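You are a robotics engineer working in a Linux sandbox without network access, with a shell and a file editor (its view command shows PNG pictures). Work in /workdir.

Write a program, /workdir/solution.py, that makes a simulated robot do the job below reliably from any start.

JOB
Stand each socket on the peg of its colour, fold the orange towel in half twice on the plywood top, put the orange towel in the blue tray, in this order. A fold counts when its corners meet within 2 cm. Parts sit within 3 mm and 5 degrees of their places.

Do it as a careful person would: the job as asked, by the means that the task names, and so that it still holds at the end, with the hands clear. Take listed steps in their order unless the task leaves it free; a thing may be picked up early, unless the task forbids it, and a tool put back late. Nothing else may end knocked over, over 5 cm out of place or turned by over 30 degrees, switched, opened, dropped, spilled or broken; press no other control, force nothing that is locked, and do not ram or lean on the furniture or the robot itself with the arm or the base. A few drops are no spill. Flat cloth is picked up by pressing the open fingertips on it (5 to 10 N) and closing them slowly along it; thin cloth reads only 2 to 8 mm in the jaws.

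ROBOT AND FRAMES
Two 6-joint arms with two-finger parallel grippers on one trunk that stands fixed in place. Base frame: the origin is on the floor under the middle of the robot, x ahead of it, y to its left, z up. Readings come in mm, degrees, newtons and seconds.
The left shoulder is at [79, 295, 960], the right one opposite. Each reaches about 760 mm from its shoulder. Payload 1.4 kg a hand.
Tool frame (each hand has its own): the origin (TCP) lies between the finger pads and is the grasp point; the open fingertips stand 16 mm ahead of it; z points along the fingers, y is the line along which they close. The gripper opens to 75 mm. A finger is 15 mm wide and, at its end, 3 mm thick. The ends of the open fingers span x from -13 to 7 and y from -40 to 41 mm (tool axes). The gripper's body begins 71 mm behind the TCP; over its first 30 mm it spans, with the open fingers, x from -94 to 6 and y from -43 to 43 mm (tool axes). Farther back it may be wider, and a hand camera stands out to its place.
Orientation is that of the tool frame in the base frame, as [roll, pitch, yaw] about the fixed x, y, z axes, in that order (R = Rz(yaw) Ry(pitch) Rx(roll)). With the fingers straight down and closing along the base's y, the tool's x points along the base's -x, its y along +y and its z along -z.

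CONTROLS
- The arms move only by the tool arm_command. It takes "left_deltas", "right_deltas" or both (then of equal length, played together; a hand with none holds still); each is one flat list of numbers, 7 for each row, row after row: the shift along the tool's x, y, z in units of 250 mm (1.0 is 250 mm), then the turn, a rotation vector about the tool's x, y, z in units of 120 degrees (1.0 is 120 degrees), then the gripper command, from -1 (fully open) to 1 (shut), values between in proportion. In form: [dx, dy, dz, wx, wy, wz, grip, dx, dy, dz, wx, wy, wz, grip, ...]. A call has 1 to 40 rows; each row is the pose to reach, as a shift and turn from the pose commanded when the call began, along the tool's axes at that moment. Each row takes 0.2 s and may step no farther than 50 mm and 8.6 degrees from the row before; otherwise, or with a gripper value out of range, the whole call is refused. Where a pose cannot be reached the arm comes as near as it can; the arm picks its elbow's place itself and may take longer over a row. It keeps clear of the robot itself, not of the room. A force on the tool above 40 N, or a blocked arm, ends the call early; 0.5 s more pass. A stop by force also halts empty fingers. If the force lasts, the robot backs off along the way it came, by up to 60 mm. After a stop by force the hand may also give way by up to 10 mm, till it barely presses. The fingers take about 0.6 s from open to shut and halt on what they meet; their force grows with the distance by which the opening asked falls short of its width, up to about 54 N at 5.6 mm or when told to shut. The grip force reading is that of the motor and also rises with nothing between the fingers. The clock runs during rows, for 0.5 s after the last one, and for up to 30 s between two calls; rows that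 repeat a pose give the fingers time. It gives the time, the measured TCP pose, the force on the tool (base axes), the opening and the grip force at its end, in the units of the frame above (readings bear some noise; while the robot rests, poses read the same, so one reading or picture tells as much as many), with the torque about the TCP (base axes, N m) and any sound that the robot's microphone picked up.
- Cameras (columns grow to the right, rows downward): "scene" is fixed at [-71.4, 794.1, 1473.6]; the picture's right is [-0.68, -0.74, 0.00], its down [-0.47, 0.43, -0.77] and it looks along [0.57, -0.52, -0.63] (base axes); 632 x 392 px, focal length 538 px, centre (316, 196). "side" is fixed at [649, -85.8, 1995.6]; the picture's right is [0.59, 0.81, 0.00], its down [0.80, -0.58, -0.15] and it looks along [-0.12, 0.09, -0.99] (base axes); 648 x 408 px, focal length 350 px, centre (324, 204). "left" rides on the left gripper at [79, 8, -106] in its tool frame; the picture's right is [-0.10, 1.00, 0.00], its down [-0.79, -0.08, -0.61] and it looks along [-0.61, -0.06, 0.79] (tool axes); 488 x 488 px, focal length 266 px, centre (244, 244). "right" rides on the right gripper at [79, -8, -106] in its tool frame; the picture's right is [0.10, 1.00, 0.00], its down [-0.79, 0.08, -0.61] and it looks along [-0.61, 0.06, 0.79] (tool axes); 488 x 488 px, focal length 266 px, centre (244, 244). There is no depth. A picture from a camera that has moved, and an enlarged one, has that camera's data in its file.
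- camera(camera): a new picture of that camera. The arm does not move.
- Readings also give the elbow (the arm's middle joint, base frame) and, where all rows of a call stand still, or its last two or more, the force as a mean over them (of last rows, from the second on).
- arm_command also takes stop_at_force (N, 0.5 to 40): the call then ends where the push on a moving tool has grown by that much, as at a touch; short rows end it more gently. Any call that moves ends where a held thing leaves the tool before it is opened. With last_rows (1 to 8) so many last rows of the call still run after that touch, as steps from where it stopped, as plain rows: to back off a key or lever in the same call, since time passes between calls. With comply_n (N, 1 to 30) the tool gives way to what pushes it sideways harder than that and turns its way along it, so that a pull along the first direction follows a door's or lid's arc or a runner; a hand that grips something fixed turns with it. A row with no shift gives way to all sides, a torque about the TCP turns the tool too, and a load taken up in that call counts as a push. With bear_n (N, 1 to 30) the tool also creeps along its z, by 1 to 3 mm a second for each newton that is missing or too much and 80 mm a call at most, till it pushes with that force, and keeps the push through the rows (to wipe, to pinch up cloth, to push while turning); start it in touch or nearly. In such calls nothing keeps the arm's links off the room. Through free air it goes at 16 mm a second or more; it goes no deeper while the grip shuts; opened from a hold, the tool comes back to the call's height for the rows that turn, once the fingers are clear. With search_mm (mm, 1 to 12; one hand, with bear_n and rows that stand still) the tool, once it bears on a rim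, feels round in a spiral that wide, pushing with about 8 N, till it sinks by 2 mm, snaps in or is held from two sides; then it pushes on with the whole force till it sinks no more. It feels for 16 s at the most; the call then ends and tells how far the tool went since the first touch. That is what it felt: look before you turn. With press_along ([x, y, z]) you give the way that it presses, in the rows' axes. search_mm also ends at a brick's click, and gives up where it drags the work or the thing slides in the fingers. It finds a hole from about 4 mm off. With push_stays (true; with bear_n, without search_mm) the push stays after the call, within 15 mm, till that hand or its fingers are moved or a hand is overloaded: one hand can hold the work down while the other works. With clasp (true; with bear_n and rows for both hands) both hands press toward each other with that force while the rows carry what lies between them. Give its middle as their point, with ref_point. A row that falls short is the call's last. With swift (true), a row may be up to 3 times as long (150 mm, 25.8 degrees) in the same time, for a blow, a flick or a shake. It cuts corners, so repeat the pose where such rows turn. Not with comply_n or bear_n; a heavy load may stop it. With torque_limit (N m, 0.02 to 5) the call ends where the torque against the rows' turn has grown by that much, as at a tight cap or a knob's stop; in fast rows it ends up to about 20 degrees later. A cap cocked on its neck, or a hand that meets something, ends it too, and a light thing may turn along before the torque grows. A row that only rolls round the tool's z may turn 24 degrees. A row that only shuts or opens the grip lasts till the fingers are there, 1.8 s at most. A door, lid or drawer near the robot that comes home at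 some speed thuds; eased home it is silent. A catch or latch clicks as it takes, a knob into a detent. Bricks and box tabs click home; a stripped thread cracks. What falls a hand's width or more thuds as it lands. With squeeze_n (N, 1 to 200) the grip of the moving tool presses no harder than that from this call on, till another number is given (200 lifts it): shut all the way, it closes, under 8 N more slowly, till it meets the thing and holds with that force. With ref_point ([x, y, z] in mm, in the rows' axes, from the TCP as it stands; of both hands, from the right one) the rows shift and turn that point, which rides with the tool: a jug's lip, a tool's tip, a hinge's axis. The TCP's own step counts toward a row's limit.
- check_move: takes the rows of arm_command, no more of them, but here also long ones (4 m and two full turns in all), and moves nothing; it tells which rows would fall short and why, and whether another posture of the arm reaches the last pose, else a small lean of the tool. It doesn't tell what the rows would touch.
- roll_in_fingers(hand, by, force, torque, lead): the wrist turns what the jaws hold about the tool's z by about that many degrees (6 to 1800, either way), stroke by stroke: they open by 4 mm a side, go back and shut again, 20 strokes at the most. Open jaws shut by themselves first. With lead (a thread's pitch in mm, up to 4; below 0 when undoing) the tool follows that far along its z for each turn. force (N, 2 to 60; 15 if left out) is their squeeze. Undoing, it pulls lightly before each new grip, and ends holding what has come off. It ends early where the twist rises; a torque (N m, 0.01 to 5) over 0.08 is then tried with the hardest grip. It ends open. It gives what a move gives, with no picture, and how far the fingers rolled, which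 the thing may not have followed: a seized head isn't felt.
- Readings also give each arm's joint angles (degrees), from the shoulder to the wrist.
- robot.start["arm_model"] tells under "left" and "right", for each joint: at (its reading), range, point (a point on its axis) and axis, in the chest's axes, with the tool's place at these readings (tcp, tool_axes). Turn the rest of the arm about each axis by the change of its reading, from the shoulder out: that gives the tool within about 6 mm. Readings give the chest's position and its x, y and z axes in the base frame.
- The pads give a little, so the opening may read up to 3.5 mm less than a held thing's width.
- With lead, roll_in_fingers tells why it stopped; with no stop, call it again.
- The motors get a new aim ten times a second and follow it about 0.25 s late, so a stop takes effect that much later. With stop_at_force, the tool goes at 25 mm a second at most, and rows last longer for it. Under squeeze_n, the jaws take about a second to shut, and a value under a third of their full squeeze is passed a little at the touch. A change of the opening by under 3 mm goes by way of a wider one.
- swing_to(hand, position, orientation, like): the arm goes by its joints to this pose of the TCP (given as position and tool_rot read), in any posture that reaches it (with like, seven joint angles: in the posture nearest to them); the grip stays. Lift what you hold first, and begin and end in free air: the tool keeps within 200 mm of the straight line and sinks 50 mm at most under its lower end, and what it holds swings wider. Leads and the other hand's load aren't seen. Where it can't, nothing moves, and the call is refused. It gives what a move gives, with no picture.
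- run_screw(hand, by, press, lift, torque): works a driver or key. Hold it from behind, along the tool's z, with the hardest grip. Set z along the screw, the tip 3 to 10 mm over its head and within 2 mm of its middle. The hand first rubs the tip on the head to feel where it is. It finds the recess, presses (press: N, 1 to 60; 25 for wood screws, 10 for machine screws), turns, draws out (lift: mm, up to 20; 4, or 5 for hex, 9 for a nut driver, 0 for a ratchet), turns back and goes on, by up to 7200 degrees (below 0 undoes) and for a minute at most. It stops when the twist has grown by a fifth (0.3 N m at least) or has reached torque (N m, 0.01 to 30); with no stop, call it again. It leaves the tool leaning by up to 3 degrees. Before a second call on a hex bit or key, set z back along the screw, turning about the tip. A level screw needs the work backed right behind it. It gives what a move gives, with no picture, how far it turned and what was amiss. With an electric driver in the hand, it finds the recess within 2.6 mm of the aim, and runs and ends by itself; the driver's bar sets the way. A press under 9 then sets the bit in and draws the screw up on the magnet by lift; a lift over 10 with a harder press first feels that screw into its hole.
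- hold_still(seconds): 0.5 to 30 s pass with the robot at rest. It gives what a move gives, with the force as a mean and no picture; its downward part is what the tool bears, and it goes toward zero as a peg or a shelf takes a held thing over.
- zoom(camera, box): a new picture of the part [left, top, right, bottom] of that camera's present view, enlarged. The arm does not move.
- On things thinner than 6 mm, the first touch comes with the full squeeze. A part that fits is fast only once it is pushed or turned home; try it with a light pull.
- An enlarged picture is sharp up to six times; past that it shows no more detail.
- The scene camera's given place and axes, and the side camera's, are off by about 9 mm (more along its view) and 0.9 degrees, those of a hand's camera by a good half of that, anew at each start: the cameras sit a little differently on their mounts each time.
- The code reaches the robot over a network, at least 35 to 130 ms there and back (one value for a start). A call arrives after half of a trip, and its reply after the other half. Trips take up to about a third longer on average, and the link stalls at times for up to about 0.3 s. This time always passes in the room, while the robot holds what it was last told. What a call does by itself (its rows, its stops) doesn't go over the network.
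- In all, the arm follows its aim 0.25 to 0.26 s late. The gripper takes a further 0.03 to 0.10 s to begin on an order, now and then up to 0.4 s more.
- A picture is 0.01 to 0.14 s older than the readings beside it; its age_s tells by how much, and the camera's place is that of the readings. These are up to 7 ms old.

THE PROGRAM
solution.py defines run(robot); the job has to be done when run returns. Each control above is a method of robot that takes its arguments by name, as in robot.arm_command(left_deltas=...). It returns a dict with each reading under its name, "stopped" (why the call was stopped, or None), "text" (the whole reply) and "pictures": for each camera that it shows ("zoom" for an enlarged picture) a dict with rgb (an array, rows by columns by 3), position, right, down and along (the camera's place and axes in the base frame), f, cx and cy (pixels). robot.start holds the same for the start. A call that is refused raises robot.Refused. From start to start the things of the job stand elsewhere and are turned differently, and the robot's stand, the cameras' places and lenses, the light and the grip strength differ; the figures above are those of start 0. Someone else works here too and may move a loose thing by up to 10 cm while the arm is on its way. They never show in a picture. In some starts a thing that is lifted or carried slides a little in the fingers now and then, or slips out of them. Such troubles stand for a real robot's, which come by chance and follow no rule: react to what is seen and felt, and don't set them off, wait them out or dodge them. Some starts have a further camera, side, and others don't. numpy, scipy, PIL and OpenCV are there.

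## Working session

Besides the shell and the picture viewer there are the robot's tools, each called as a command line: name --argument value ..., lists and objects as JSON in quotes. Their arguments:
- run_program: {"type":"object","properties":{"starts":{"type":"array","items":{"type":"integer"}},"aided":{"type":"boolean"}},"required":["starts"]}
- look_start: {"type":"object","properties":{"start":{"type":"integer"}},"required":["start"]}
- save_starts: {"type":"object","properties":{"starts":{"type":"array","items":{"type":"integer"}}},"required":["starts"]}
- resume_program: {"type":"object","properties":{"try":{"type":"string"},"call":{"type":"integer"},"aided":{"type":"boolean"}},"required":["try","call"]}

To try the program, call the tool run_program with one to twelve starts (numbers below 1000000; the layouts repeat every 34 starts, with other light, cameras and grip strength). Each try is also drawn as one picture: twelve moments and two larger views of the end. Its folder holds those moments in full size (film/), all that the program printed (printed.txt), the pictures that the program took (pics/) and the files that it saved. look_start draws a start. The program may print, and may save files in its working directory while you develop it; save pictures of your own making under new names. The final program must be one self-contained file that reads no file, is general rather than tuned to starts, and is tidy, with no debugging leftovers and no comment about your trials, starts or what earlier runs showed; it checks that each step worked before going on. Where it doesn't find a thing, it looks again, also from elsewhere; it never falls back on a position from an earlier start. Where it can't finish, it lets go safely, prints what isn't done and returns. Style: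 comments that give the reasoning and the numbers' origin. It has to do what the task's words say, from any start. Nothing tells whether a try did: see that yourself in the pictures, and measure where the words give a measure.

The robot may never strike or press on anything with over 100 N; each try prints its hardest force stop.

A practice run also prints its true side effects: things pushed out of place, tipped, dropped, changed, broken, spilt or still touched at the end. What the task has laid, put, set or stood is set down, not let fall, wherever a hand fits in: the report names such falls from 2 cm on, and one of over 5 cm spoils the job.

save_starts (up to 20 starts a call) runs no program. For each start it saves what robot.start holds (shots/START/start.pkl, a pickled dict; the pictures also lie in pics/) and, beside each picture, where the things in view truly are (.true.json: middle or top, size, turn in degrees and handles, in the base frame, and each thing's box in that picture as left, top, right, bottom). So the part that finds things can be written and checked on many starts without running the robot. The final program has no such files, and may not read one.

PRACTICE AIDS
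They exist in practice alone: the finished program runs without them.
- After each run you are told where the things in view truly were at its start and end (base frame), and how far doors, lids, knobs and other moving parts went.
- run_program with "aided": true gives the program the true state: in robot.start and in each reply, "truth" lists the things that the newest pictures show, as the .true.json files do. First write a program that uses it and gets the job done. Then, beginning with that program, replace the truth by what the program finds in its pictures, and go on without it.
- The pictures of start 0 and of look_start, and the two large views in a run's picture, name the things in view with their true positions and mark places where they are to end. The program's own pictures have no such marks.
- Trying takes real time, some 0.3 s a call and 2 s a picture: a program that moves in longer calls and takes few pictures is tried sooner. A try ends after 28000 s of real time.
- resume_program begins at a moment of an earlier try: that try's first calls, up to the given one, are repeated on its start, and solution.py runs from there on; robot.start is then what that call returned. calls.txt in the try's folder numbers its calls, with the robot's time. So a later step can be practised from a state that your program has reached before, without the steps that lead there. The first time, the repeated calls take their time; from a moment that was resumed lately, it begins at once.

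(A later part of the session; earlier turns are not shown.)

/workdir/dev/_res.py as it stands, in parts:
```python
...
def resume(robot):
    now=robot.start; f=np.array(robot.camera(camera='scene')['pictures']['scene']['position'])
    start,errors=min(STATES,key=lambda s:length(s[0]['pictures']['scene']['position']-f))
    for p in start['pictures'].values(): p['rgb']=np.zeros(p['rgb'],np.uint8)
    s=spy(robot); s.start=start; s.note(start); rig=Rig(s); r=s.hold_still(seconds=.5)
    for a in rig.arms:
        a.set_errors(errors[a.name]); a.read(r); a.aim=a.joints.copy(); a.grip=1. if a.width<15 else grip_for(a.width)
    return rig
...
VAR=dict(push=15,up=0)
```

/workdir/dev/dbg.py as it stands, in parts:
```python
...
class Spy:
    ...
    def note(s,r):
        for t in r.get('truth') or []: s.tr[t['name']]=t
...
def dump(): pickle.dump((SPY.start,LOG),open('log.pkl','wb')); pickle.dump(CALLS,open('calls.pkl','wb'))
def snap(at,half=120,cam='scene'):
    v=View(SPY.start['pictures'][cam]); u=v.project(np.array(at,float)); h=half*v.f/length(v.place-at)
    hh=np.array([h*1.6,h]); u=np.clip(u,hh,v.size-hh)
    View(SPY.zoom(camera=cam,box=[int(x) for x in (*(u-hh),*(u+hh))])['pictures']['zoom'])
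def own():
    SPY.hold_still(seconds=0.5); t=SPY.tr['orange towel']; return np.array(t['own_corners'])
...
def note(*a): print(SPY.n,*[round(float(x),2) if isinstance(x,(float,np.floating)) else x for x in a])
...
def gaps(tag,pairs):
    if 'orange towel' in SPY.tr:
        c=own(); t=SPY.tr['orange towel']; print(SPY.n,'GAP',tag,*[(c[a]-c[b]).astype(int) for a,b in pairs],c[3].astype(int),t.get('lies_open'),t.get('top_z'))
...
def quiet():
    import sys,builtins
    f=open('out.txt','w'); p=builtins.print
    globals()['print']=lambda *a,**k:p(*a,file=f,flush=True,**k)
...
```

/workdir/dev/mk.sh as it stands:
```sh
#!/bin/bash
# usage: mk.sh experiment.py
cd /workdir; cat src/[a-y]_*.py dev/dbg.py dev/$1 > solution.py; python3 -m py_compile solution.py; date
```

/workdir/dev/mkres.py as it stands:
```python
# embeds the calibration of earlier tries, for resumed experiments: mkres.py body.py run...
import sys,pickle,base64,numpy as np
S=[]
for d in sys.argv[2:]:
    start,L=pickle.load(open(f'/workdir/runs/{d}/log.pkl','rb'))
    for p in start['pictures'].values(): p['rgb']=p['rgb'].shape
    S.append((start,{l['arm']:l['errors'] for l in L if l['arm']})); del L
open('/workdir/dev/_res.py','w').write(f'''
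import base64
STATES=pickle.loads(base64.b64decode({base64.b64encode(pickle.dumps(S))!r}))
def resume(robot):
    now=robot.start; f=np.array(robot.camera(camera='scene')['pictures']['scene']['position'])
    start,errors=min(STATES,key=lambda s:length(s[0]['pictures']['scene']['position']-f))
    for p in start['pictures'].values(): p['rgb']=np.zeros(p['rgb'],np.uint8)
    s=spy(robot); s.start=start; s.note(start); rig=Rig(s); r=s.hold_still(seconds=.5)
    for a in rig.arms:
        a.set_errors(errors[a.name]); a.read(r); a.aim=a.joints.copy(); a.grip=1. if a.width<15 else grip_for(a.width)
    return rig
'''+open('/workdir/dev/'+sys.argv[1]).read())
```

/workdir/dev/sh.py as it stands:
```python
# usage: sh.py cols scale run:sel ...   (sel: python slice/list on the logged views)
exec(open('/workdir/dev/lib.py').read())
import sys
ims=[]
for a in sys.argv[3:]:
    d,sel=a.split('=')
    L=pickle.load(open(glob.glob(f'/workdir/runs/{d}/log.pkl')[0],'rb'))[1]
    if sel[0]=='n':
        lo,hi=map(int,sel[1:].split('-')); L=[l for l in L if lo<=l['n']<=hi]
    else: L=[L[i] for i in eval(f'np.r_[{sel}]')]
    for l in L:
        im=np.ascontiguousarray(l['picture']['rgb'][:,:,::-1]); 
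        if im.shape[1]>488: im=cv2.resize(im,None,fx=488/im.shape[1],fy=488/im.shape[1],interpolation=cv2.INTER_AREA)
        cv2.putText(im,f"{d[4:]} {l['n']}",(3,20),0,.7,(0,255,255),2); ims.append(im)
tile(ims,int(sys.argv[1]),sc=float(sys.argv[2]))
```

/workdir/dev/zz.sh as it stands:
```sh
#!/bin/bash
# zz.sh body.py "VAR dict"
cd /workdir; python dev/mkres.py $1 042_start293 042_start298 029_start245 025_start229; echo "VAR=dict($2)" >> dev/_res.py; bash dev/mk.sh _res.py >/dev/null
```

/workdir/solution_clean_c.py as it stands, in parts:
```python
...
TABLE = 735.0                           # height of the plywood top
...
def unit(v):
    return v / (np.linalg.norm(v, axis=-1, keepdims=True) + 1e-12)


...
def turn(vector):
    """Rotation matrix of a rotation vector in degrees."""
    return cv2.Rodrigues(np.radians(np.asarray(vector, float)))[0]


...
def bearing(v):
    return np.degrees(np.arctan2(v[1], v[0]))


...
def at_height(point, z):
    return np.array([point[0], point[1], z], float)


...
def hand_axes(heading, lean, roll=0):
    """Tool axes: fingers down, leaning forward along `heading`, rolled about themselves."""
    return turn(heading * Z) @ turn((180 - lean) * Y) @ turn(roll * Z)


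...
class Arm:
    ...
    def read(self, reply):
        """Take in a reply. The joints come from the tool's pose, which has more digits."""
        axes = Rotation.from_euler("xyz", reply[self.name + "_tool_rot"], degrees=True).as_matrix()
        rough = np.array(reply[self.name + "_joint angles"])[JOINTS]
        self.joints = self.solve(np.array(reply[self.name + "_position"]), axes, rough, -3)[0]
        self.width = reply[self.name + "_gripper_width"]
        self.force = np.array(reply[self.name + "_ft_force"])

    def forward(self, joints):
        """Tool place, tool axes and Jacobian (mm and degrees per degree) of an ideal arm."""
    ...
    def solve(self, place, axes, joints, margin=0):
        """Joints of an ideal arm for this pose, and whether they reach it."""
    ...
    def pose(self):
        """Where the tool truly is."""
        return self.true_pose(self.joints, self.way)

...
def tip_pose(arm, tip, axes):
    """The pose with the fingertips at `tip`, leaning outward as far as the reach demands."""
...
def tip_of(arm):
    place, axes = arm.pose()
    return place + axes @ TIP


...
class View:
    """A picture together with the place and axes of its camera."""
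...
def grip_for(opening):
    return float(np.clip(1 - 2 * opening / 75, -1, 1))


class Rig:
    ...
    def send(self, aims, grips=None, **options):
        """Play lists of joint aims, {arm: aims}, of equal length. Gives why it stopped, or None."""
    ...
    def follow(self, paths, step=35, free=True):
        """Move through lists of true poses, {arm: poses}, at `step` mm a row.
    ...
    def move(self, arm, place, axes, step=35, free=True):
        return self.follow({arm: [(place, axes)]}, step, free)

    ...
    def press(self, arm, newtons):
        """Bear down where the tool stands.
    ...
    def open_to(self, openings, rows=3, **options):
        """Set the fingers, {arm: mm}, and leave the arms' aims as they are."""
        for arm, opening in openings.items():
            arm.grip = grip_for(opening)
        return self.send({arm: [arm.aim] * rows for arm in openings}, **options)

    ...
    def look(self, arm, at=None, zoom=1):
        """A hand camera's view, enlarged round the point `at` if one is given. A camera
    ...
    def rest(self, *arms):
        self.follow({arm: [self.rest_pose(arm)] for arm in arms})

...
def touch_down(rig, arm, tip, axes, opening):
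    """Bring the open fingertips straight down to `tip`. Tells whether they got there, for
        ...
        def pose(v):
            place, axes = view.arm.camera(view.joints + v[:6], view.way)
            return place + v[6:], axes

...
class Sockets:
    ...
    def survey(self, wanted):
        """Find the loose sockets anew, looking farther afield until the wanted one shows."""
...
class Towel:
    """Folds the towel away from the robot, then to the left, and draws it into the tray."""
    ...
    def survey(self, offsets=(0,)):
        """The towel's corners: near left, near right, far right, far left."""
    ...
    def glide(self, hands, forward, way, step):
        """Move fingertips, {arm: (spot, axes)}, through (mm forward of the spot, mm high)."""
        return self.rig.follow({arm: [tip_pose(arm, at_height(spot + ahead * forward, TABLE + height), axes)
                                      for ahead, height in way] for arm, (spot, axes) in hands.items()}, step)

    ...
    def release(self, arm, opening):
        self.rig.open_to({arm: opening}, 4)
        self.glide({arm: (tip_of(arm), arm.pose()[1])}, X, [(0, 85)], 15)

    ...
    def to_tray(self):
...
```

View /workdir/view/a.png

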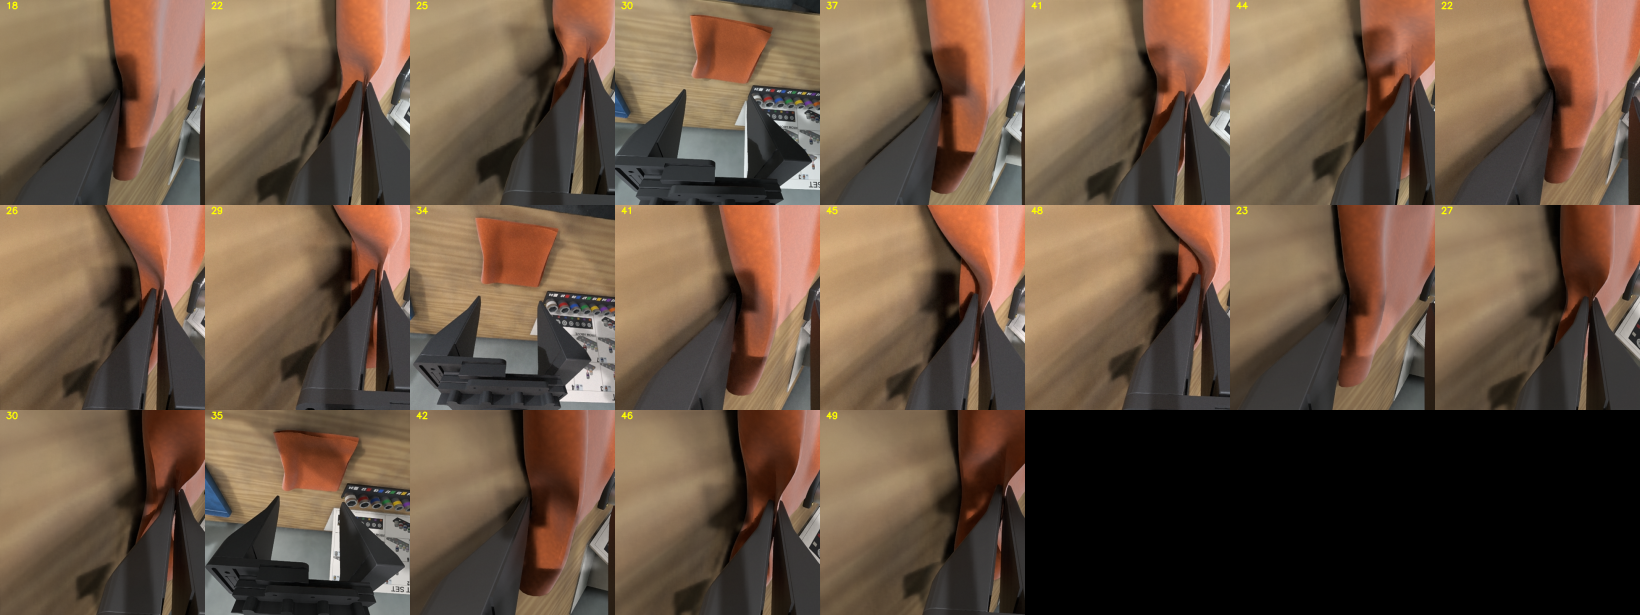

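```bash
cd /workdir && cat > dev/z4.py <<'E'
P4=((0,3),(1,3),(2,3))
def stroke(rig,arm,spot,inward,mm,newtons):
    axes=hand_axes(bearing(inward),0)
    arm.grip=grip_for(70)
    rig.move(arm,*tip_pose(arm,at_height(spot,TABLE+70),axes))
    touch_down(rig,arm,at_height(spot,TABLE+7),axes,70)
    rig.press(arm,newtons); p0=tip_of(arm); f0=arm.force
    side=np.linalg.solve(arm.forward(arm.joints)[2], np.r_[inward,0,0,0])
    rig.send({arm:[arm.aim+side*k for k in np.linspace(0,mm,6)[1:]]})
    note('ST',p0[2]-TABLE,f0,tip_of(arm)-p0,arm.force); gaps('stroked',P4)
    p,A=arm.pose(); rig.move(arm,p+80*Z,A,10); gaps('lifted',P4)
def scoop(rig, arm, edge, inward, tilt):
    along = np.cross(inward, Z)
    axes, opening = turn(tilt * along) @ hand_axes(bearing(along), 0), 50
    tip = at_height(edge - 12 * inward, TABLE) + (opening / 2 + 2) * axes[:, 1]
    arm.grip = grip_for(opening)
    rig.move(arm, *tip_pose(arm, tip + 70 * Z, axes))
    if not touch_down(rig, arm, tip, axes, opening):
        return 0
    rig.press(arm, 2)
    place, axes = arm.pose(); f0=arm.force
    rig.follow({arm: [(place - 2*Z + reach * inward, axes) for reach in (0, 36)]}, 5, False)
    p1,f1=arm.pose()[0],arm.force; rig.look(arm,edge+10*inward,2); gaps('slid',P4)
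    openings = np.linspace(opening, 0, 9)[[*range(1, 9), 8, 8]]
    rig.send({arm: [arm.aim] * len(openings)}, grips=[grip_for(mm) for mm in openings])
    rig.open_to({arm: 0}, 2); w=arm.width; rig.look(arm,edge+10*inward,2); gaps('shut',P4)
    note('SC',f0,p1-place,f1,'drop',(arm.pose()[0]-p1)[2],'W',w,'tip',tip_of(arm)-at_height(edge,TABLE))
    return w
def take(self,corners,tray):
    rig, arm = self.rig, self.rig.right
    for attempt in range(2):
        edge, ahead = (corners[1] + corners[2]) / 2, unit(corners[2] - corners[1])
        left = np.cross(Z, ahead)
        if attempt or not VAR['skip']:
            if scoop(rig, arm, edge, left, 64)>3.4 or attempt: return ahead,hand_axes(0,0)
            self.release(arm, 45)
            corners = self.survey()
        stroke(rig,arm,self.middle+10*left,left,VAR['mm'],VAR['N'])
        corners = self.survey()
Towel.take_folded_edge=take
def run(robot):
    rig=resume(robot); arm=rig.right; quiet(); print(VAR)
    try:
        c=own(); t=Towel(rig,at_height(SPY.tr['orange towel']['centre'],TABLE)); t.whole=np.array([368,316,368,316])
        t.to_tray()
    finally: dump()
E
bash dev/zz.sh z4.py "mm=18,N=2,skip=0"
```

```text
(no output)
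```

resume_program --try "042_start298" --call 223 --aided true

```text
start 298: the program ran to its end; ended at 462 s after 71 calls; force stops 0; side effects: none; picture: runs/057_start298/film.png
truly, at the start (base frame, mm): orange banded socket middle [466.0, 400.0, 754.0], turned 17.0 degrees; purple banded socket middle [465.0, 340.0, 754.0], turned -66.0 degrees; yellow banded socket middle [484.0, 136.0, 754.0], turned 27.0 degrees; green banded socket middle [464.0, 262.0, 754.0], turned -100.0 degrees; blue banded socket middle [395.0, 346.0, 754.0], turned -134.0 degrees; red banded socket middle [369.0, 239.0, 754.0], turned -68.0 degrees; white banded socket middle [419.0, 163.0, 754.0], turned 169.0 degrees; orange towel middle [530.0, -85.0, 736.0], its own corners [[350.0, 79.0, 736.0], [395.0, -288.0, 736.0], [710.0, -250.0, 736.0], [664.0, 117.0, 736.0]], 99% lying open; plywood top top [580.0, -70.0, 735.0], turned -90.0 degrees; blue tray top [597.0, -482.0, 739.0], turned -100.0 degrees
truly, at the end (base frame, mm): orange banded socket middle [554.0, 379.0, 766.0], turned 11.0 degrees; purple banded socket middle [553.0, 344.0, 766.0], turned -66.0 degrees; yellow banded socket middle [554.0, 309.0, 766.0], turned 49.0 degrees; green banded socket middle [555.0, 272.0, 766.0], turned -97.0 degrees; blue banded socket middle [554.0, 234.0, 766.0], turned -151.0 degrees; red banded socket middle [554.0, 194.0, 766.0], turned -66.0 degrees; white banded socket middle [554.0, 152.0, 766.0], turned 170.0 degrees; orange towel middle [599.0, -495.0, 744.0], its own corners [[703.0, -446.0, 742.0], [704.0, -450.0, 742.0], [703.0, -453.0, 745.0], [703.0, -432.0, 740.0]], 27% lying open; plywood top top [580.0, -70.0, 735.0], turned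 -90.0 degrees; blue tray top [597.0, -482.0, 739.0], turned -100.0 degrees; blue tray middle [597.0, -482.0, 750.0], turned -100.0 degrees; lid middle [605.0, -890.0, 814.0], turned -85.0 degrees; socket set leaflet middle [693.0, 339.0, 868.0], turned -91.0 degrees
```

resume_program --try "029_start245" --call 231 --aided true

```text
start 245: the program ran to its end; ended at 470 s after 73 calls; force stops 0; side effects: none; picture: runs/058_start245/film.png
truly, at the start (base frame, mm): orange banded socket middle [367.0, 231.0, 754.0], turned -172.0 degrees; purple banded socket middle [397.0, 293.0, 754.0], turned -173.0 degrees; yellow banded socket middle [439.0, 382.0, 754.0], turned 86.0 degrees; green banded socket middle [494.0, 340.0, 754.0], turned -60.0 degrees; blue banded socket middle [416.0, 119.0, 754.0], turned -133.0 degrees; red banded socket middle [466.0, 200.0, 754.0], turned -31.0 degrees; white banded socket middle [499.0, 432.0, 754.0], turned 178.0 degrees; orange towel middle [530.0, -135.0, 736.0], its own corners [[350.0, 29.0, 736.0], [395.0, -338.0, 736.0], [710.0, -300.0, 736.0], [664.0, 68.0, 736.0]], 99% lying open; plywood top top [580.0, -120.0, 735.0], turned -90.0 degrees; blue tray top [545.0, -523.0, 739.0], turned -106.0 degrees
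truly, at the end (base frame, mm): orange banded socket middle [554.0, 329.0, 766.0], turned -156.0 degrees; purple banded socket middle [553.0, 295.0, 766.0], turned -173.0 degrees; yellow banded socket middle [554.0, 259.0, 766.0], turned 68.0 degrees; green banded socket middle [554.0, 223.0, 766.0], turned -74.0 degrees; blue banded socket middle [554.0, 185.0, 766.0], turned -118.0 degrees; red banded socket middle [554.0, 145.0, 766.0], turned -33.0 degrees; white banded socket middle [554.0, 102.0, 766.0], turned 138.0 degrees; orange towel middle [547.0, -523.0, 744.0], its own corners [[651.0, -467.0, 742.0], [652.0, -476.0, 743.0], [652.0, -480.0, 745.0], [652.0, -467.0, 740.0]], 27% lying open; plywood top top [580.0, -120.0, 735.0], turned -90.0 degrees; blue tray top [545.0, -523.0, 739.0], turned -106.0 degrees; blue tray middle [545.0, -523.0, 750.0], turned -106.0 degrees; socket set leaflet middle [691.0, 292.0, 868.0], turned -91.0 degrees; lid middle [605.0, -940.0, 814.0], turned -85.0 degrees
```

resume_program --try "025_start229" --call 250 --aided true

```text
start 229: the program ran to its end; ended at 488 s after 72 calls; force stops 0; side effects: none; picture: runs/059_start229/film.png
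truly, at the start (base frame, mm): orange banded socket middle [402.0, 518.0, 754.0], turned 111.0 degrees; purple banded socket middle [375.0, 378.0, 754.0], turned 75.0 degrees; yellow banded socket middle [303.0, 423.0, 754.0], turned 161.0 degrees; green banded socket middle [298.0, 259.0, 754.0], turned -71.0 degrees; blue banded socket middle [247.0, 471.0, 754.0], turned 93.0 degrees; red banded socket middle [350.0, 286.0, 754.0], turned -24.0 degrees; white banded socket middle [356.0, 444.0, 754.0], turned 65.0 degrees; orange towel middle [430.0, 15.0, 736.0], its own corners [[250.0, 179.0, 736.0], [295.0, -188.0, 736.0], [610.0, -150.0, 736.0], [564.0, 217.0, 736.0]], 99% lying open; plywood top top [480.0, 30.0, 735.0], turned -90.0 degrees; blue tray top [503.0, -333.0, 739.0], turned -96.0 degrees; socket set leaflet middle [634.0, 435.0, 868.0], turned -90.0 degrees
truly, at the end (base frame, mm): orange banded socket middle [453.0, 479.0, 766.0], turned 100.0 degrees; purple banded socket middle [454.0, 445.0, 766.0], turned 82.0 degrees; yellow banded socket middle [453.0, 409.0, 766.0], turned 151.0 degrees; green banded socket middle [454.0, 373.0, 766.0], turned -51.0 degrees; blue banded socket middle [453.0, 334.0, 766.0], turned 38.0 degrees; red banded socket middle [454.0, 295.0, 766.0], turned -20.0 degrees; white banded socket middle [454.0, 252.0, 766.0], turned 7.0 degrees; orange towel middle [484.0, -332.0, 743.0], its own corners [[570.0, -248.0, 742.0], [575.0, -266.0, 742.0], [574.0, -266.0, 744.0], [574.0, -251.0, 740.0]], 27% lying open; plywood top top [480.0, 30.0, 735.0], turned -90.0 degrees; blue tray top [503.0, -333.0, 739.0], turned -96.0 degrees; blue tray middle [503.0, -333.0, 750.0], turned -96.0 degrees; socket set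 leaflet middle [634.0, 435.0, 868.0], turned -90.0 degrees
```

```bash
cd /workdir && for r in 057 058 059; do echo == $r; grep -hE "SC|ST|GAP|  w " runs/$r*/out.txt; done; python dev/sh.py 6 .5 "057*=n15-62" "058*=n19-66" "059*=n19-66"
```

```text
== 057
11 GAP end [1 0 2] [ 2 -1  3] [ 5 -9  5] [503  92 736] 0.27 756.0
19 GAP slid [0 0 2] [ 2 -1  3] [ 5 -9  5] [503 100 736] 0.26 755.0
23 GAP shut [1 0 2] [ 2 -1  3] [ 5 -9  5] [503 104 736] 0.25 760.0
23 SC [0.8 0.  3.2] [ 3.2 32.4  0.4] [ 0.4 -2.4  1.4] drop -5.2 W 2.5 tip [-2.7 37.5 19.1]
35 ST 6.12 [4.  3.1 4.4] [-4.4  7.6 -0.6] [-5.7 -8.1  3.6]
36 GAP stroked [1 0 2] [ 2 -1  3] [ 5 -8  5] [501 107 736] 0.26 765.0
38 GAP lifted [1 0 2] [ 2 -1  3] [ 5 -9  5] [501 107 736] 0.26 765.0
50 GAP slid [1 0 2] [ 2 -1  3] [ 5 -9  5] [501 107 736] 0.26 766.0
54 GAP shut [ 1 -1  2] [ 2 -2  3] [ 5 -9  5] [501 108 736] 0.25 768.0
54 SC [-0.3  1.3  3.8] [ 3.2 33.7  1. ] [ 1.6 -1.4  1.4] drop -5.69 W 3.2 tip [-0.8 35.5 19.1]
55 GAP pinched [ 1 -1  2] [ 2 -2  3] [ 5 -9  5] [501 108 736] 0.25 768.0
58 GAP rim [ 1 -6 14] [ 2 -8 20] [  3 -11  27] [ 704 -334  737] 0.21 836.0
59   w 3.1
68 GAP end [  0 -14   2] [  1 -18   2] [  0 -21   5] [ 703 -432  740] 0.27 765.0
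== 058
15 GAP end [-2 -2  2] [-1 -1  3] [ 0 -6  6] [501  46 736] 0.26 758.0
23 GAP slid [-2 -2  2] [-1 -1  3] [ 0 -6  6] [501  48 736] 0.25 761.0
27 GAP shut [-2 -2  2] [-1 -1  3] [ 0 -6  6] [501  48 736] 0.24 767.0
27 SC [1.9 0.7 3.3] [ 2.5 32.5  0.3] [ 2.4 -2.5 -1.7] drop -2.88 W 3.0 tip [-1.8 36.3 23.3]
38 ST 4.9 [-0.4 -0.7  3. ] [-1.3 10.9  0.4] [-3.4 -4.2  3.4]
39 GAP stroked [-2 -2  2] [-1 -2  3] [ 1 -7  7] [500  57 736] 0.25 766.0
41 GAP lifted [-2 -2  2] [-1 -1  3] [ 1 -6  6] [500  56 736] 0.25 766.0
52 GAP slid [-2 -1  2] [-1 -1  3] [ 1 -6  6] [500  56 736] 0.25 767.0
56 GAP shut [-2 -2  2] [-1 -1  3] [ 1 -6  7] [500  57 736] 0.24 769.0
56 SC [-3.1  2.7  2.8] [-0.5 31.1  0.7] [ 3.7 -1.8 -0.2] drop -3.05 W 3.0 tip [-5.3 34.1 23.2]
57 GAP pinched [-2 -2  2] [-1 -1  3] [ 1 -7  7] [500  57 736] 0.24 769.0
60 GAP rim [-1  0  2] [ 0 -7  5] [  1 -10  10] [ 670 -371  736] 0.22 818.0
61   w 3.0
70 GAP end [-1  0  2] [ 0 -9  3] [  0 -13   5] [ 652 -467  740] 0.27 765.0
== 059
15 GAP end [-5  2  1] [ 0 -2  2] [ 0 -5  5] [450 196 736] 0.26 754.0
23 GAP slid [-5  2  1] [ 0 -2  2] [-1 -5  5] [450 209 736] 0.26 754.0
27 GAP shut [-4  2  1] [ 0 -2  2] [ 0 -5  5] [449 212 736] 0.25 765.0
27 SC [ 1.5 -0.1  3.9] [ 3.6 33.8  1. ] [-1.1 -3.4  3.4] drop -2.46 W 2.2 tip [-1.2 38.1 21.3]
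38 ST 11.79 [2.7 5.7 0.5] [-0.5  8.5 -1. ] [-1.9 -5.5  2. ]
39 GAP stroked [-5  3  1] [ 0 -1  2] [ 0 -4  5] [453 213 736] 0.25 764.0
41 GAP lifted [-5  3  1] [ 0 -2  2] [-1 -5  5] [453 213 736] 0.25 764.0
51 GAP slid [-5  3  1] [ 0 -1  2] [-1 -5  5] [453 213 736] 0.25 766.0
55 GAP shut [-5  2  1] [ 0 -2  2] [-1 -5  5] [453 214 736] 0.24 766.0
55 SC [ 0.5 -1.2  2.7] [ 5.4 34.3  0.8] [-1.  -3.3  2.4] drop -2.61 W 3.0 tip [ 2.8 36.5 21.3]
56 GAP pinched [-5  2  1] [ 0 -2  2] [-1 -5  5] [453 214 736] 0.24 766.0
59 GAP rim [-3  5  2] [ 3 -6 18] [ 2 -5 24] [ 582 -176  736] 0.21 816.0
60   w 3.0
69 GAP end [-4  3  2] [  1 -15   2] [  0 -15   4] [ 574 -251  740] 0.27 765.0
```

View /workdir/view/a.png

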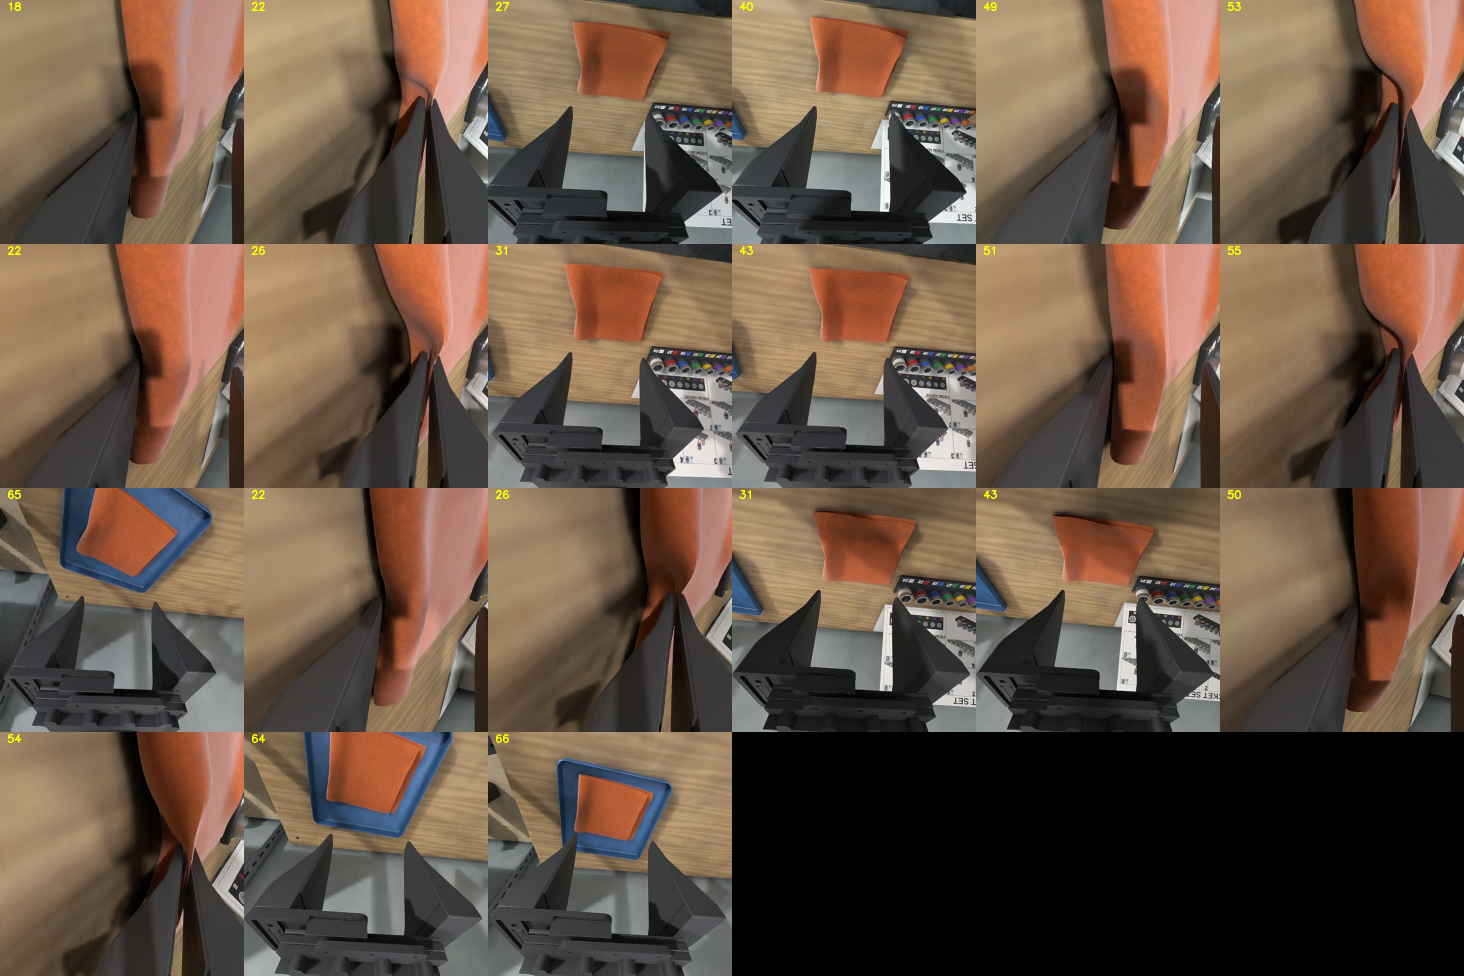

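```bash
cd /workdir && python - <<'E'
s=open('dev/z4.py').read()
s=s[:s.index('def take(')]+'''
def profile(rig,arm,c):
    # look along the fold from its far end
    along=unit(c[2]-c[1]); inward=np.cross(Z,along)
    axes=turn(45*Z)@turn(72*along)@hand_axes(bearing(along),0)
    arm.grip=grip_for(75)
    tip=at_height(c[2]+15*along-45*inward,TABLE+55)
    try:
        rig.move(arm,*tip_pose(arm,tip+40*Z,axes)); rig.move(arm,*tip_pose(arm,tip,axes))
        rig.look(arm,c[2]+15*inward,3)
        rig.move(arm,*tip_pose(arm,tip+40*Z,axes))
    except Trouble as e: note(e)
def near_profile(rig,arm,c):
    v=View(SPY.start['pictures']['scene']); snap(c[1]+[0,20,8],40)
    along=unit(c[2]-c[1]); inward=np.cross(Z,along)
    axes=turn(25*Z)@turn(64*along)@hand_axes(bearing(along),0); arm.grip=grip_for(75)
    tip=at_height(c[2]+45*along+70*inward,TABLE+48)
    rig.move(arm,*tip_pose(arm,tip+50*Z,axes)); rig.move(arm,*tip_pose(arm,tip,axes))
    rig.look(arm); rig.look(arm,c[2]+15*inward,2.5)
    rig.move(arm,*tip_pose(arm,tip+50*Z,axes))
def run(robot):
    rig=resume(robot); arm=rig.right; quiet(); print(VAR)
    try:
        c=own(); t=Towel(rig,at_height(SPY.tr['orange towel']['centre'],TABLE)); t.whole=np.array([368,316,368,316])
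        print(SPY.tr['orange towel'],SPY.tr['plywood top'])
        rig.rest(arm); c=t.survey(); near_profile(rig,arm,c)
        edge, ahead = (c[1] + c[2]) / 2, unit(c[2] - c[1]); left=np.cross(Z,ahead)
        scoop(rig,arm,edge,left,64)
        p,A=arm.pose(); rig.move(arm,p+VAR['up']*Z+VAR['in_']*left,A,6); rig.look(arm); gaps('up',P4)
        t.release(arm,45); gaps('released',P4)
        c=t.survey(); near_profile(rig,arm,c)
        edge, ahead = (c[1] + c[2]) / 2, unit(c[2] - c[1]); left=np.cross(Z,ahead)
        scoop(rig,arm,edge,left,64)
    finally: dump()
'''
open('dev/z5.py','w').write(s)
E
bash dev/zz.sh z5.py "up=25,in_=10"
```

```text
(no output)
```

resume_program --try "042_start298" --call 223 --aided true

```text
start 298: the program crashed; ended at 353 s after 7 calls; force stops 0; side effects: none; picture: runs/060_start298/film.png
truly, at the start (base frame, mm): orange banded socket middle [466.0, 400.0, 754.0], turned 17.0 degrees; purple banded socket middle [465.0, 340.0, 754.0], turned -66.0 degrees; yellow banded socket middle [484.0, 136.0, 754.0], turned 27.0 degrees; green banded socket middle [464.0, 262.0, 754.0], turned -100.0 degrees; blue banded socket middle [395.0, 346.0, 754.0], turned -134.0 degrees; red banded socket middle [369.0, 239.0, 754.0], turned -68.0 degrees; white banded socket middle [419.0, 163.0, 754.0], turned 169.0 degrees; orange towel middle [530.0, -85.0, 736.0], its own corners [[350.0, 79.0, 736.0], [395.0, -288.0, 736.0], [710.0, -250.0, 736.0], [664.0, 117.0, 736.0]], 99% lying open; plywood top top [580.0, -70.0, 735.0], turned -90.0 degrees; blue tray top [597.0, -482.0, 739.0], turned -100.0 degrees
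truly, at the end (base frame, mm): orange banded socket middle [554.0, 379.0, 766.0], turned 11.0 degrees; purple banded socket middle [553.0, 344.0, 766.0], turned -66.0 degrees; yellow banded socket middle [554.0, 309.0, 766.0], turned 49.0 degrees; green banded socket middle [555.0, 272.0, 766.0], turned -97.0 degrees; blue banded socket middle [554.0, 234.0, 766.0], turned -151.0 degrees; red banded socket middle [554.0, 194.0, 766.0], turned -66.0 degrees; white banded socket middle [554.0, 152.0, 766.0], turned 170.0 degrees; orange towel middle [427.0, 2.0, 739.0], its own corners [[504.0, 92.0, 738.0], [505.0, 91.0, 739.0], [508.0, 83.0, 741.0], [503.0, 92.0, 736.0]], 27% lying open; plywood top top [580.0, -70.0, 735.0], turned -90.0 degrees; blue tray top [597.0, -482.0, 739.0], turned -100.0 degrees; socket set leaflet middle [693.0, 339.0, 868.0], turned -91.0 degrees
Traceback (most recent call last):
  File "solution.py", line 1939, in run
    rig.rest(arm); c=t.survey(); near_profile(rig,arm,c)
                                 ~~~~~~~~~~~~^^^^^^^^^^^
  File "solution.py", line 1931, in near_profile
    rig.move(arm,*tip_pose(arm,tip+50*Z,axes)); rig.move(arm,*tip_pose(arm,tip,axes))
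                  ~~~~~~~~^^^^^^^^^^^^^^^^^^^
  File "solution.py", line 195, in tip_pose
    raise Trouble(f"the {arm.name} arm does not reach far enough")
<run_path>.Trouble: the right arm does not reach far enough
```

```bash
cd /workdir && for r in 060; do echo == $r; cat runs/$r*/out.txt; done; python dev/sh.py 5 .75 "060*=n0-90"
```

```text
== 060
{'up': 25, 'in_': 10}
{'name': 'orange towel', 'centre': [427.0, 2.0, 739.0], 'corners': [[501.0, -94.0, 736.0], [505.0, 91.0, 739.0], [346.0, 96.0, 736.0], [343.0, -91.0, 739.0]], 'top_z': 756.0, 'own_corners': [[504.0, 92.0, 738.0], [505.0, 91.0, 739.0], [508.0, 83.0, 741.0], [503.0, 92.0, 736.0]], 'lies_open': 0.27} {'name': 'plywood top', 'top': [580.0, -70.0, 735.0], 'size': [1240.0, 520.0], 'yaw': -90.0}
5 towel [186. 168. 182. 162.]
```

View /workdir/view/a.png

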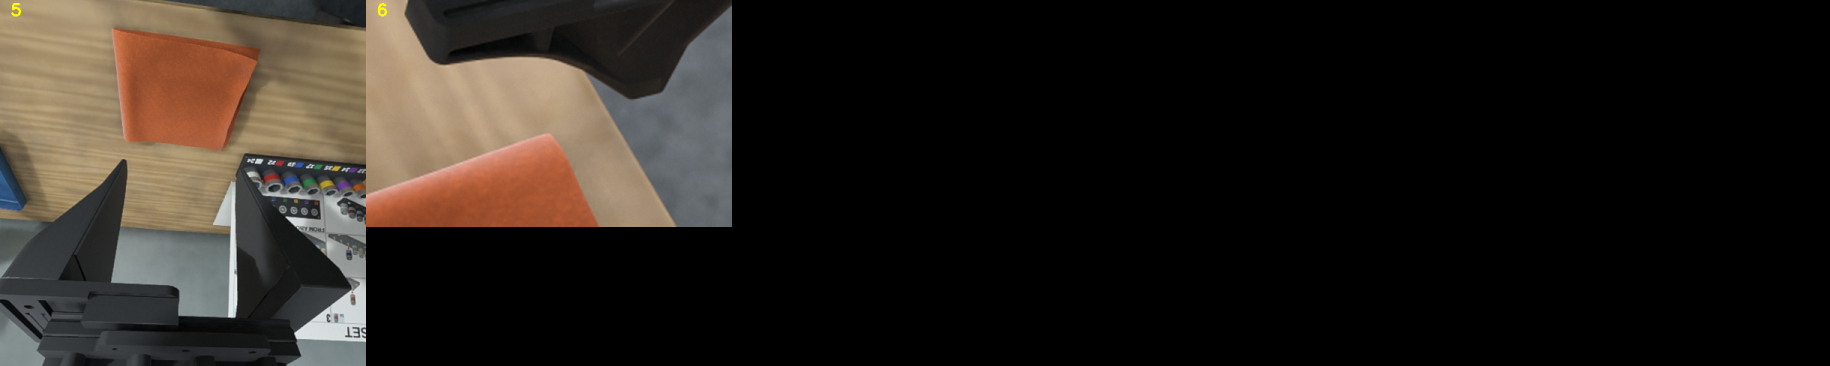

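```bash
cd /workdir && python - <<'E'
s=open('dev/z4.py').read()
s=s[:s.index('def take(')]+'''
def take(self,corners,tray):
    rig, arm = self.rig, self.rig.right
    for attempt in range(2):
        edge, ahead = (corners[1] + corners[2]) / 2, unit(corners[2] - corners[1])
        left = np.cross(Z, ahead)
        if scoop(rig, arm, edge, left, 64)>3.4 or attempt: return ahead,hand_axes(0,0)
        p,A=arm.pose(); rig.follow({arm:[(p+up*Z+i*left,A) for i,up in VAR['way']]},6); rig.look(arm); gaps('up',P4)
        rig.open_to({arm:45},4); rig.look(arm)
        self.glide({arm: (tip_of(arm), arm.pose()[1])}, left, [(-25,tip_of(arm)[2]-TABLE+5),(-25, 85)], 15); gaps('released',P4)
        corners = self.survey()
'''+s[s.index('Towel.take_folded_edge=take'):]
open('dev/z5.py','w').write(s)
E
bash dev/zz.sh z5.py "way=[(12,30)]"
```

```text
(no output)
```

resume_program --try "042_start298" --call 223 --aided true

```text
start 298: the program ran to its end; ended at 453 s after 63 calls; force stops 0; side effects: none; picture: runs/061_start298/film.png
truly, at the start (base frame, mm): orange banded socket middle [466.0, 400.0, 754.0], turned 17.0 degrees; purple banded socket middle [465.0, 340.0, 754.0], turned -66.0 degrees; yellow banded socket middle [484.0, 136.0, 754.0], turned 27.0 degrees; green banded socket middle [464.0, 262.0, 754.0], turned -100.0 degrees; blue banded socket middle [395.0, 346.0, 754.0], turned -134.0 degrees; red banded socket middle [369.0, 239.0, 754.0], turned -68.0 degrees; white banded socket middle [419.0, 163.0, 754.0], turned 169.0 degrees; orange towel middle [530.0, -85.0, 736.0], its own corners [[350.0, 79.0, 736.0], [395.0, -288.0, 736.0], [710.0, -250.0, 736.0], [664.0, 117.0, 736.0]], 99% lying open; plywood top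 top [580.0, -70.0, 735.0], turned -90.0 degrees; blue tray top [597.0, -482.0, 739.0], turned -100.0 degrees
truly, at the end (base frame, mm): orange banded socket middle [554.0, 379.0, 766.0], turned 11.0 degrees; purple banded socket middle [553.0, 344.0, 766.0], turned -66.0 degrees; yellow banded socket middle [554.0, 309.0, 766.0], turned 49.0 degrees; green banded socket middle [555.0, 272.0, 766.0], turned -97.0 degrees; blue banded socket middle [554.0, 234.0, 766.0], turned -151.0 degrees; red banded socket middle [554.0, 194.0, 766.0], turned -66.0 degrees; white banded socket middle [554.0, 152.0, 766.0], turned 170.0 degrees; orange towel middle [586.0, -496.0, 743.0], its own corners [[678.0, -423.0, 742.0], [680.0, -427.0, 743.0], [680.0, -431.0, 745.0], [677.0, -424.0, 740.0]], 26% lying open; plywood top top [580.0, -70.0, 735.0], turned -90.0 degrees; blue tray top [597.0, -482.0, 739.0], turned -100.0 degrees; blue tray middle [597.0, -482.0, 750.0], turned -100.0 degrees; lid middle [605.0, -890.0, 814.0], turned -85.0 degrees; socket set leaflet middle [693.0, 339.0, 868.0], turned -91.0 degrees
```

resume_program --try "029_start245" --call 231 --aided true

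```text
start 245: the program ran to its end; ended at 452 s after 67 calls; force stops 0; side effects: none; picture: runs/062_start245/film.png
truly, at the start (base frame, mm): orange banded socket middle [367.0, 231.0, 754.0], turned -172.0 degrees; purple banded socket middle [397.0, 293.0, 754.0], turned -173.0 degrees; yellow banded socket middle [439.0, 382.0, 754.0], turned 86.0 degrees; green banded socket middle [494.0, 340.0, 754.0], turned -60.0 degrees; blue banded socket middle [416.0, 119.0, 754.0], turned -133.0 degrees; red banded socket middle [466.0, 200.0, 754.0], turned -31.0 degrees; white banded socket middle [499.0, 432.0, 754.0], turned 178.0 degrees; orange towel middle [530.0, -135.0, 736.0], its own corners [[350.0, 29.0, 736.0], [395.0, -338.0, 736.0], [710.0, -300.0, 736.0], [664.0, 68.0, 736.0]], 99% lying open; plywood top top [580.0, -120.0, 735.0], turned -90.0 degrees; blue tray top [545.0, -523.0, 739.0], turned -106.0 degrees
truly, at the end (base frame, mm): orange banded socket middle [554.0, 329.0, 766.0], turned -156.0 degrees; purple banded socket middle [553.0, 295.0, 766.0], turned -173.0 degrees; yellow banded socket middle [554.0, 259.0, 766.0], turned 68.0 degrees; green banded socket middle [554.0, 223.0, 766.0], turned -74.0 degrees; blue banded socket middle [554.0, 185.0, 766.0], turned -118.0 degrees; red banded socket middle [554.0, 145.0, 766.0], turned -33.0 degrees; white banded socket middle [554.0, 102.0, 766.0], turned 138.0 degrees; orange towel middle [545.0, -532.0, 744.0], its own corners [[650.0, -485.0, 742.0], [651.0, -486.0, 743.0], [651.0, -490.0, 746.0], [651.0, -472.0, 740.0]], 26% lying open; plywood top top [580.0, -120.0, 735.0], turned -90.0 degrees; blue tray top [545.0, -523.0, 739.0],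 turned -106.0 degrees; blue tray middle [545.0, -523.0, 750.0], turned -106.0 degrees; socket set leaflet middle [691.0, 292.0, 868.0], turned -91.0 degrees; lid middle [605.0, -940.0, 814.0], turned -85.0 degrees
```

```bash
cd /workdir && for r in 061 062; do echo == $r; grep -hE "SC|ST|GAP|  w " runs/$r*/out.txt; done; python dev/sh.py 7 .55 "061*=n15-48" "062*=n19-52"
```

```text
== 061
11 GAP end [1 0 2] [ 2 -1  3] [ 5 -9  5] [503  92 736] 0.27 756.0
21 GAP slid [ 1 -1  2] [ 2 -2  3] [ 5 -9  5] [504 104 736] 0.26 755.0
25 GAP shut [1 0 2] [ 2 -1  3] [ 5 -8  5] [504 104 736] 0.25 765.0
25 SC [1.6 0.7 2.8] [-1.5 34.7  0.4] [ 0.1 -0.4  0.4] drop -2.79 W 2.2 tip [-6.2 36.8 21.7]
28 GAP up [ 1 -1  2] [ 2 -2  3] [  5 -10   5] [505 104 736] 0.24 790.0
32 GAP released [ 1 -1  2] [ 2 -2  3] [  5 -10   5] [505 104 736] 0.26 765.0
42 GAP slid [ 1 -1  2] [ 2 -2  3] [  5 -10   5] [505 104 736] 0.25 767.0
46 GAP shut [0 0 2] [ 2 -1  3] [ 4 -9  5] [505 107 736] 0.25 771.0
46 SC [1.7 0.9 2.6] [-0.1 35.9  0.3] [-2.1 -1.3  1.1] drop -2.52 W 3.1 tip [-1.3 37.6 22. ]
47 GAP pinched [0 0 2] [ 2 -1  3] [ 4 -9  5] [505 107 736] 0.25 771.0
50 GAP rim [0 1 1] [ 2 -1  5] [ 4 -5 12] [ 690 -328  736] 0.2 836.0
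51   w 3.0
60 GAP end [1 1 2] [ 3 -3  3] [ 3 -7  5] [ 677 -424  740] 0.26 764.0
== 062
15 GAP end [-2 -2  2] [-1 -1  3] [ 0 -6  6] [501  46 736] 0.26 758.0
23 GAP slid [-2 -1  2] [-1 -1  3] [ 0 -6  6] [501  48 736] 0.25 763.0
27 GAP shut [-2 -2  2] [-1 -1  3] [ 1 -6  6] [501  48 736] 0.24 767.0
27 SC [ 1.5 -1.2  1.3] [ 1.2 32.9  0.5] [ 2.8 -2.2 -1.1] drop -1.98 W 3.3 tip [-4.7 39.7 24.6]
30 GAP up [-2 -2  2] [-1 -3  3] [ 1 -8  7] [501  48 736] 0.22 794.0
34 GAP released [-2 -2  2] [-1 -2  3] [ 1 -8  6] [501  48 736] 0.25 766.0
44 GAP slid [-2 -2  2] [-1 -2  3] [ 1 -8  6] [501  48 736] 0.25 766.0
48 GAP shut [-2 -2  2] [-1 -2  3] [ 1 -8  6] [501  48 736] 0.24 771.0
48 SC [ 1.  -0.5  3.8] [ 0.9 33.8  0.8] [ 4.3 -4.  -0.7] drop -0.31 W 3.0 tip [-1.9 36.2 26.2]
49 GAP pinched [-2 -2  2] [-1 -2  3] [ 1 -8  6] [501  48 736] 0.24 771.0
52 GAP rim [ 0 -7 12] [ 1 -9 15] [ 3 -9 24] [ 668 -384  736] 0.2 830.0
53   w 3.0
64 GAP end [ -1 -13   2] [  0 -14   3] [  0 -18   6] [ 651 -472  740] 0.26 770.0
```

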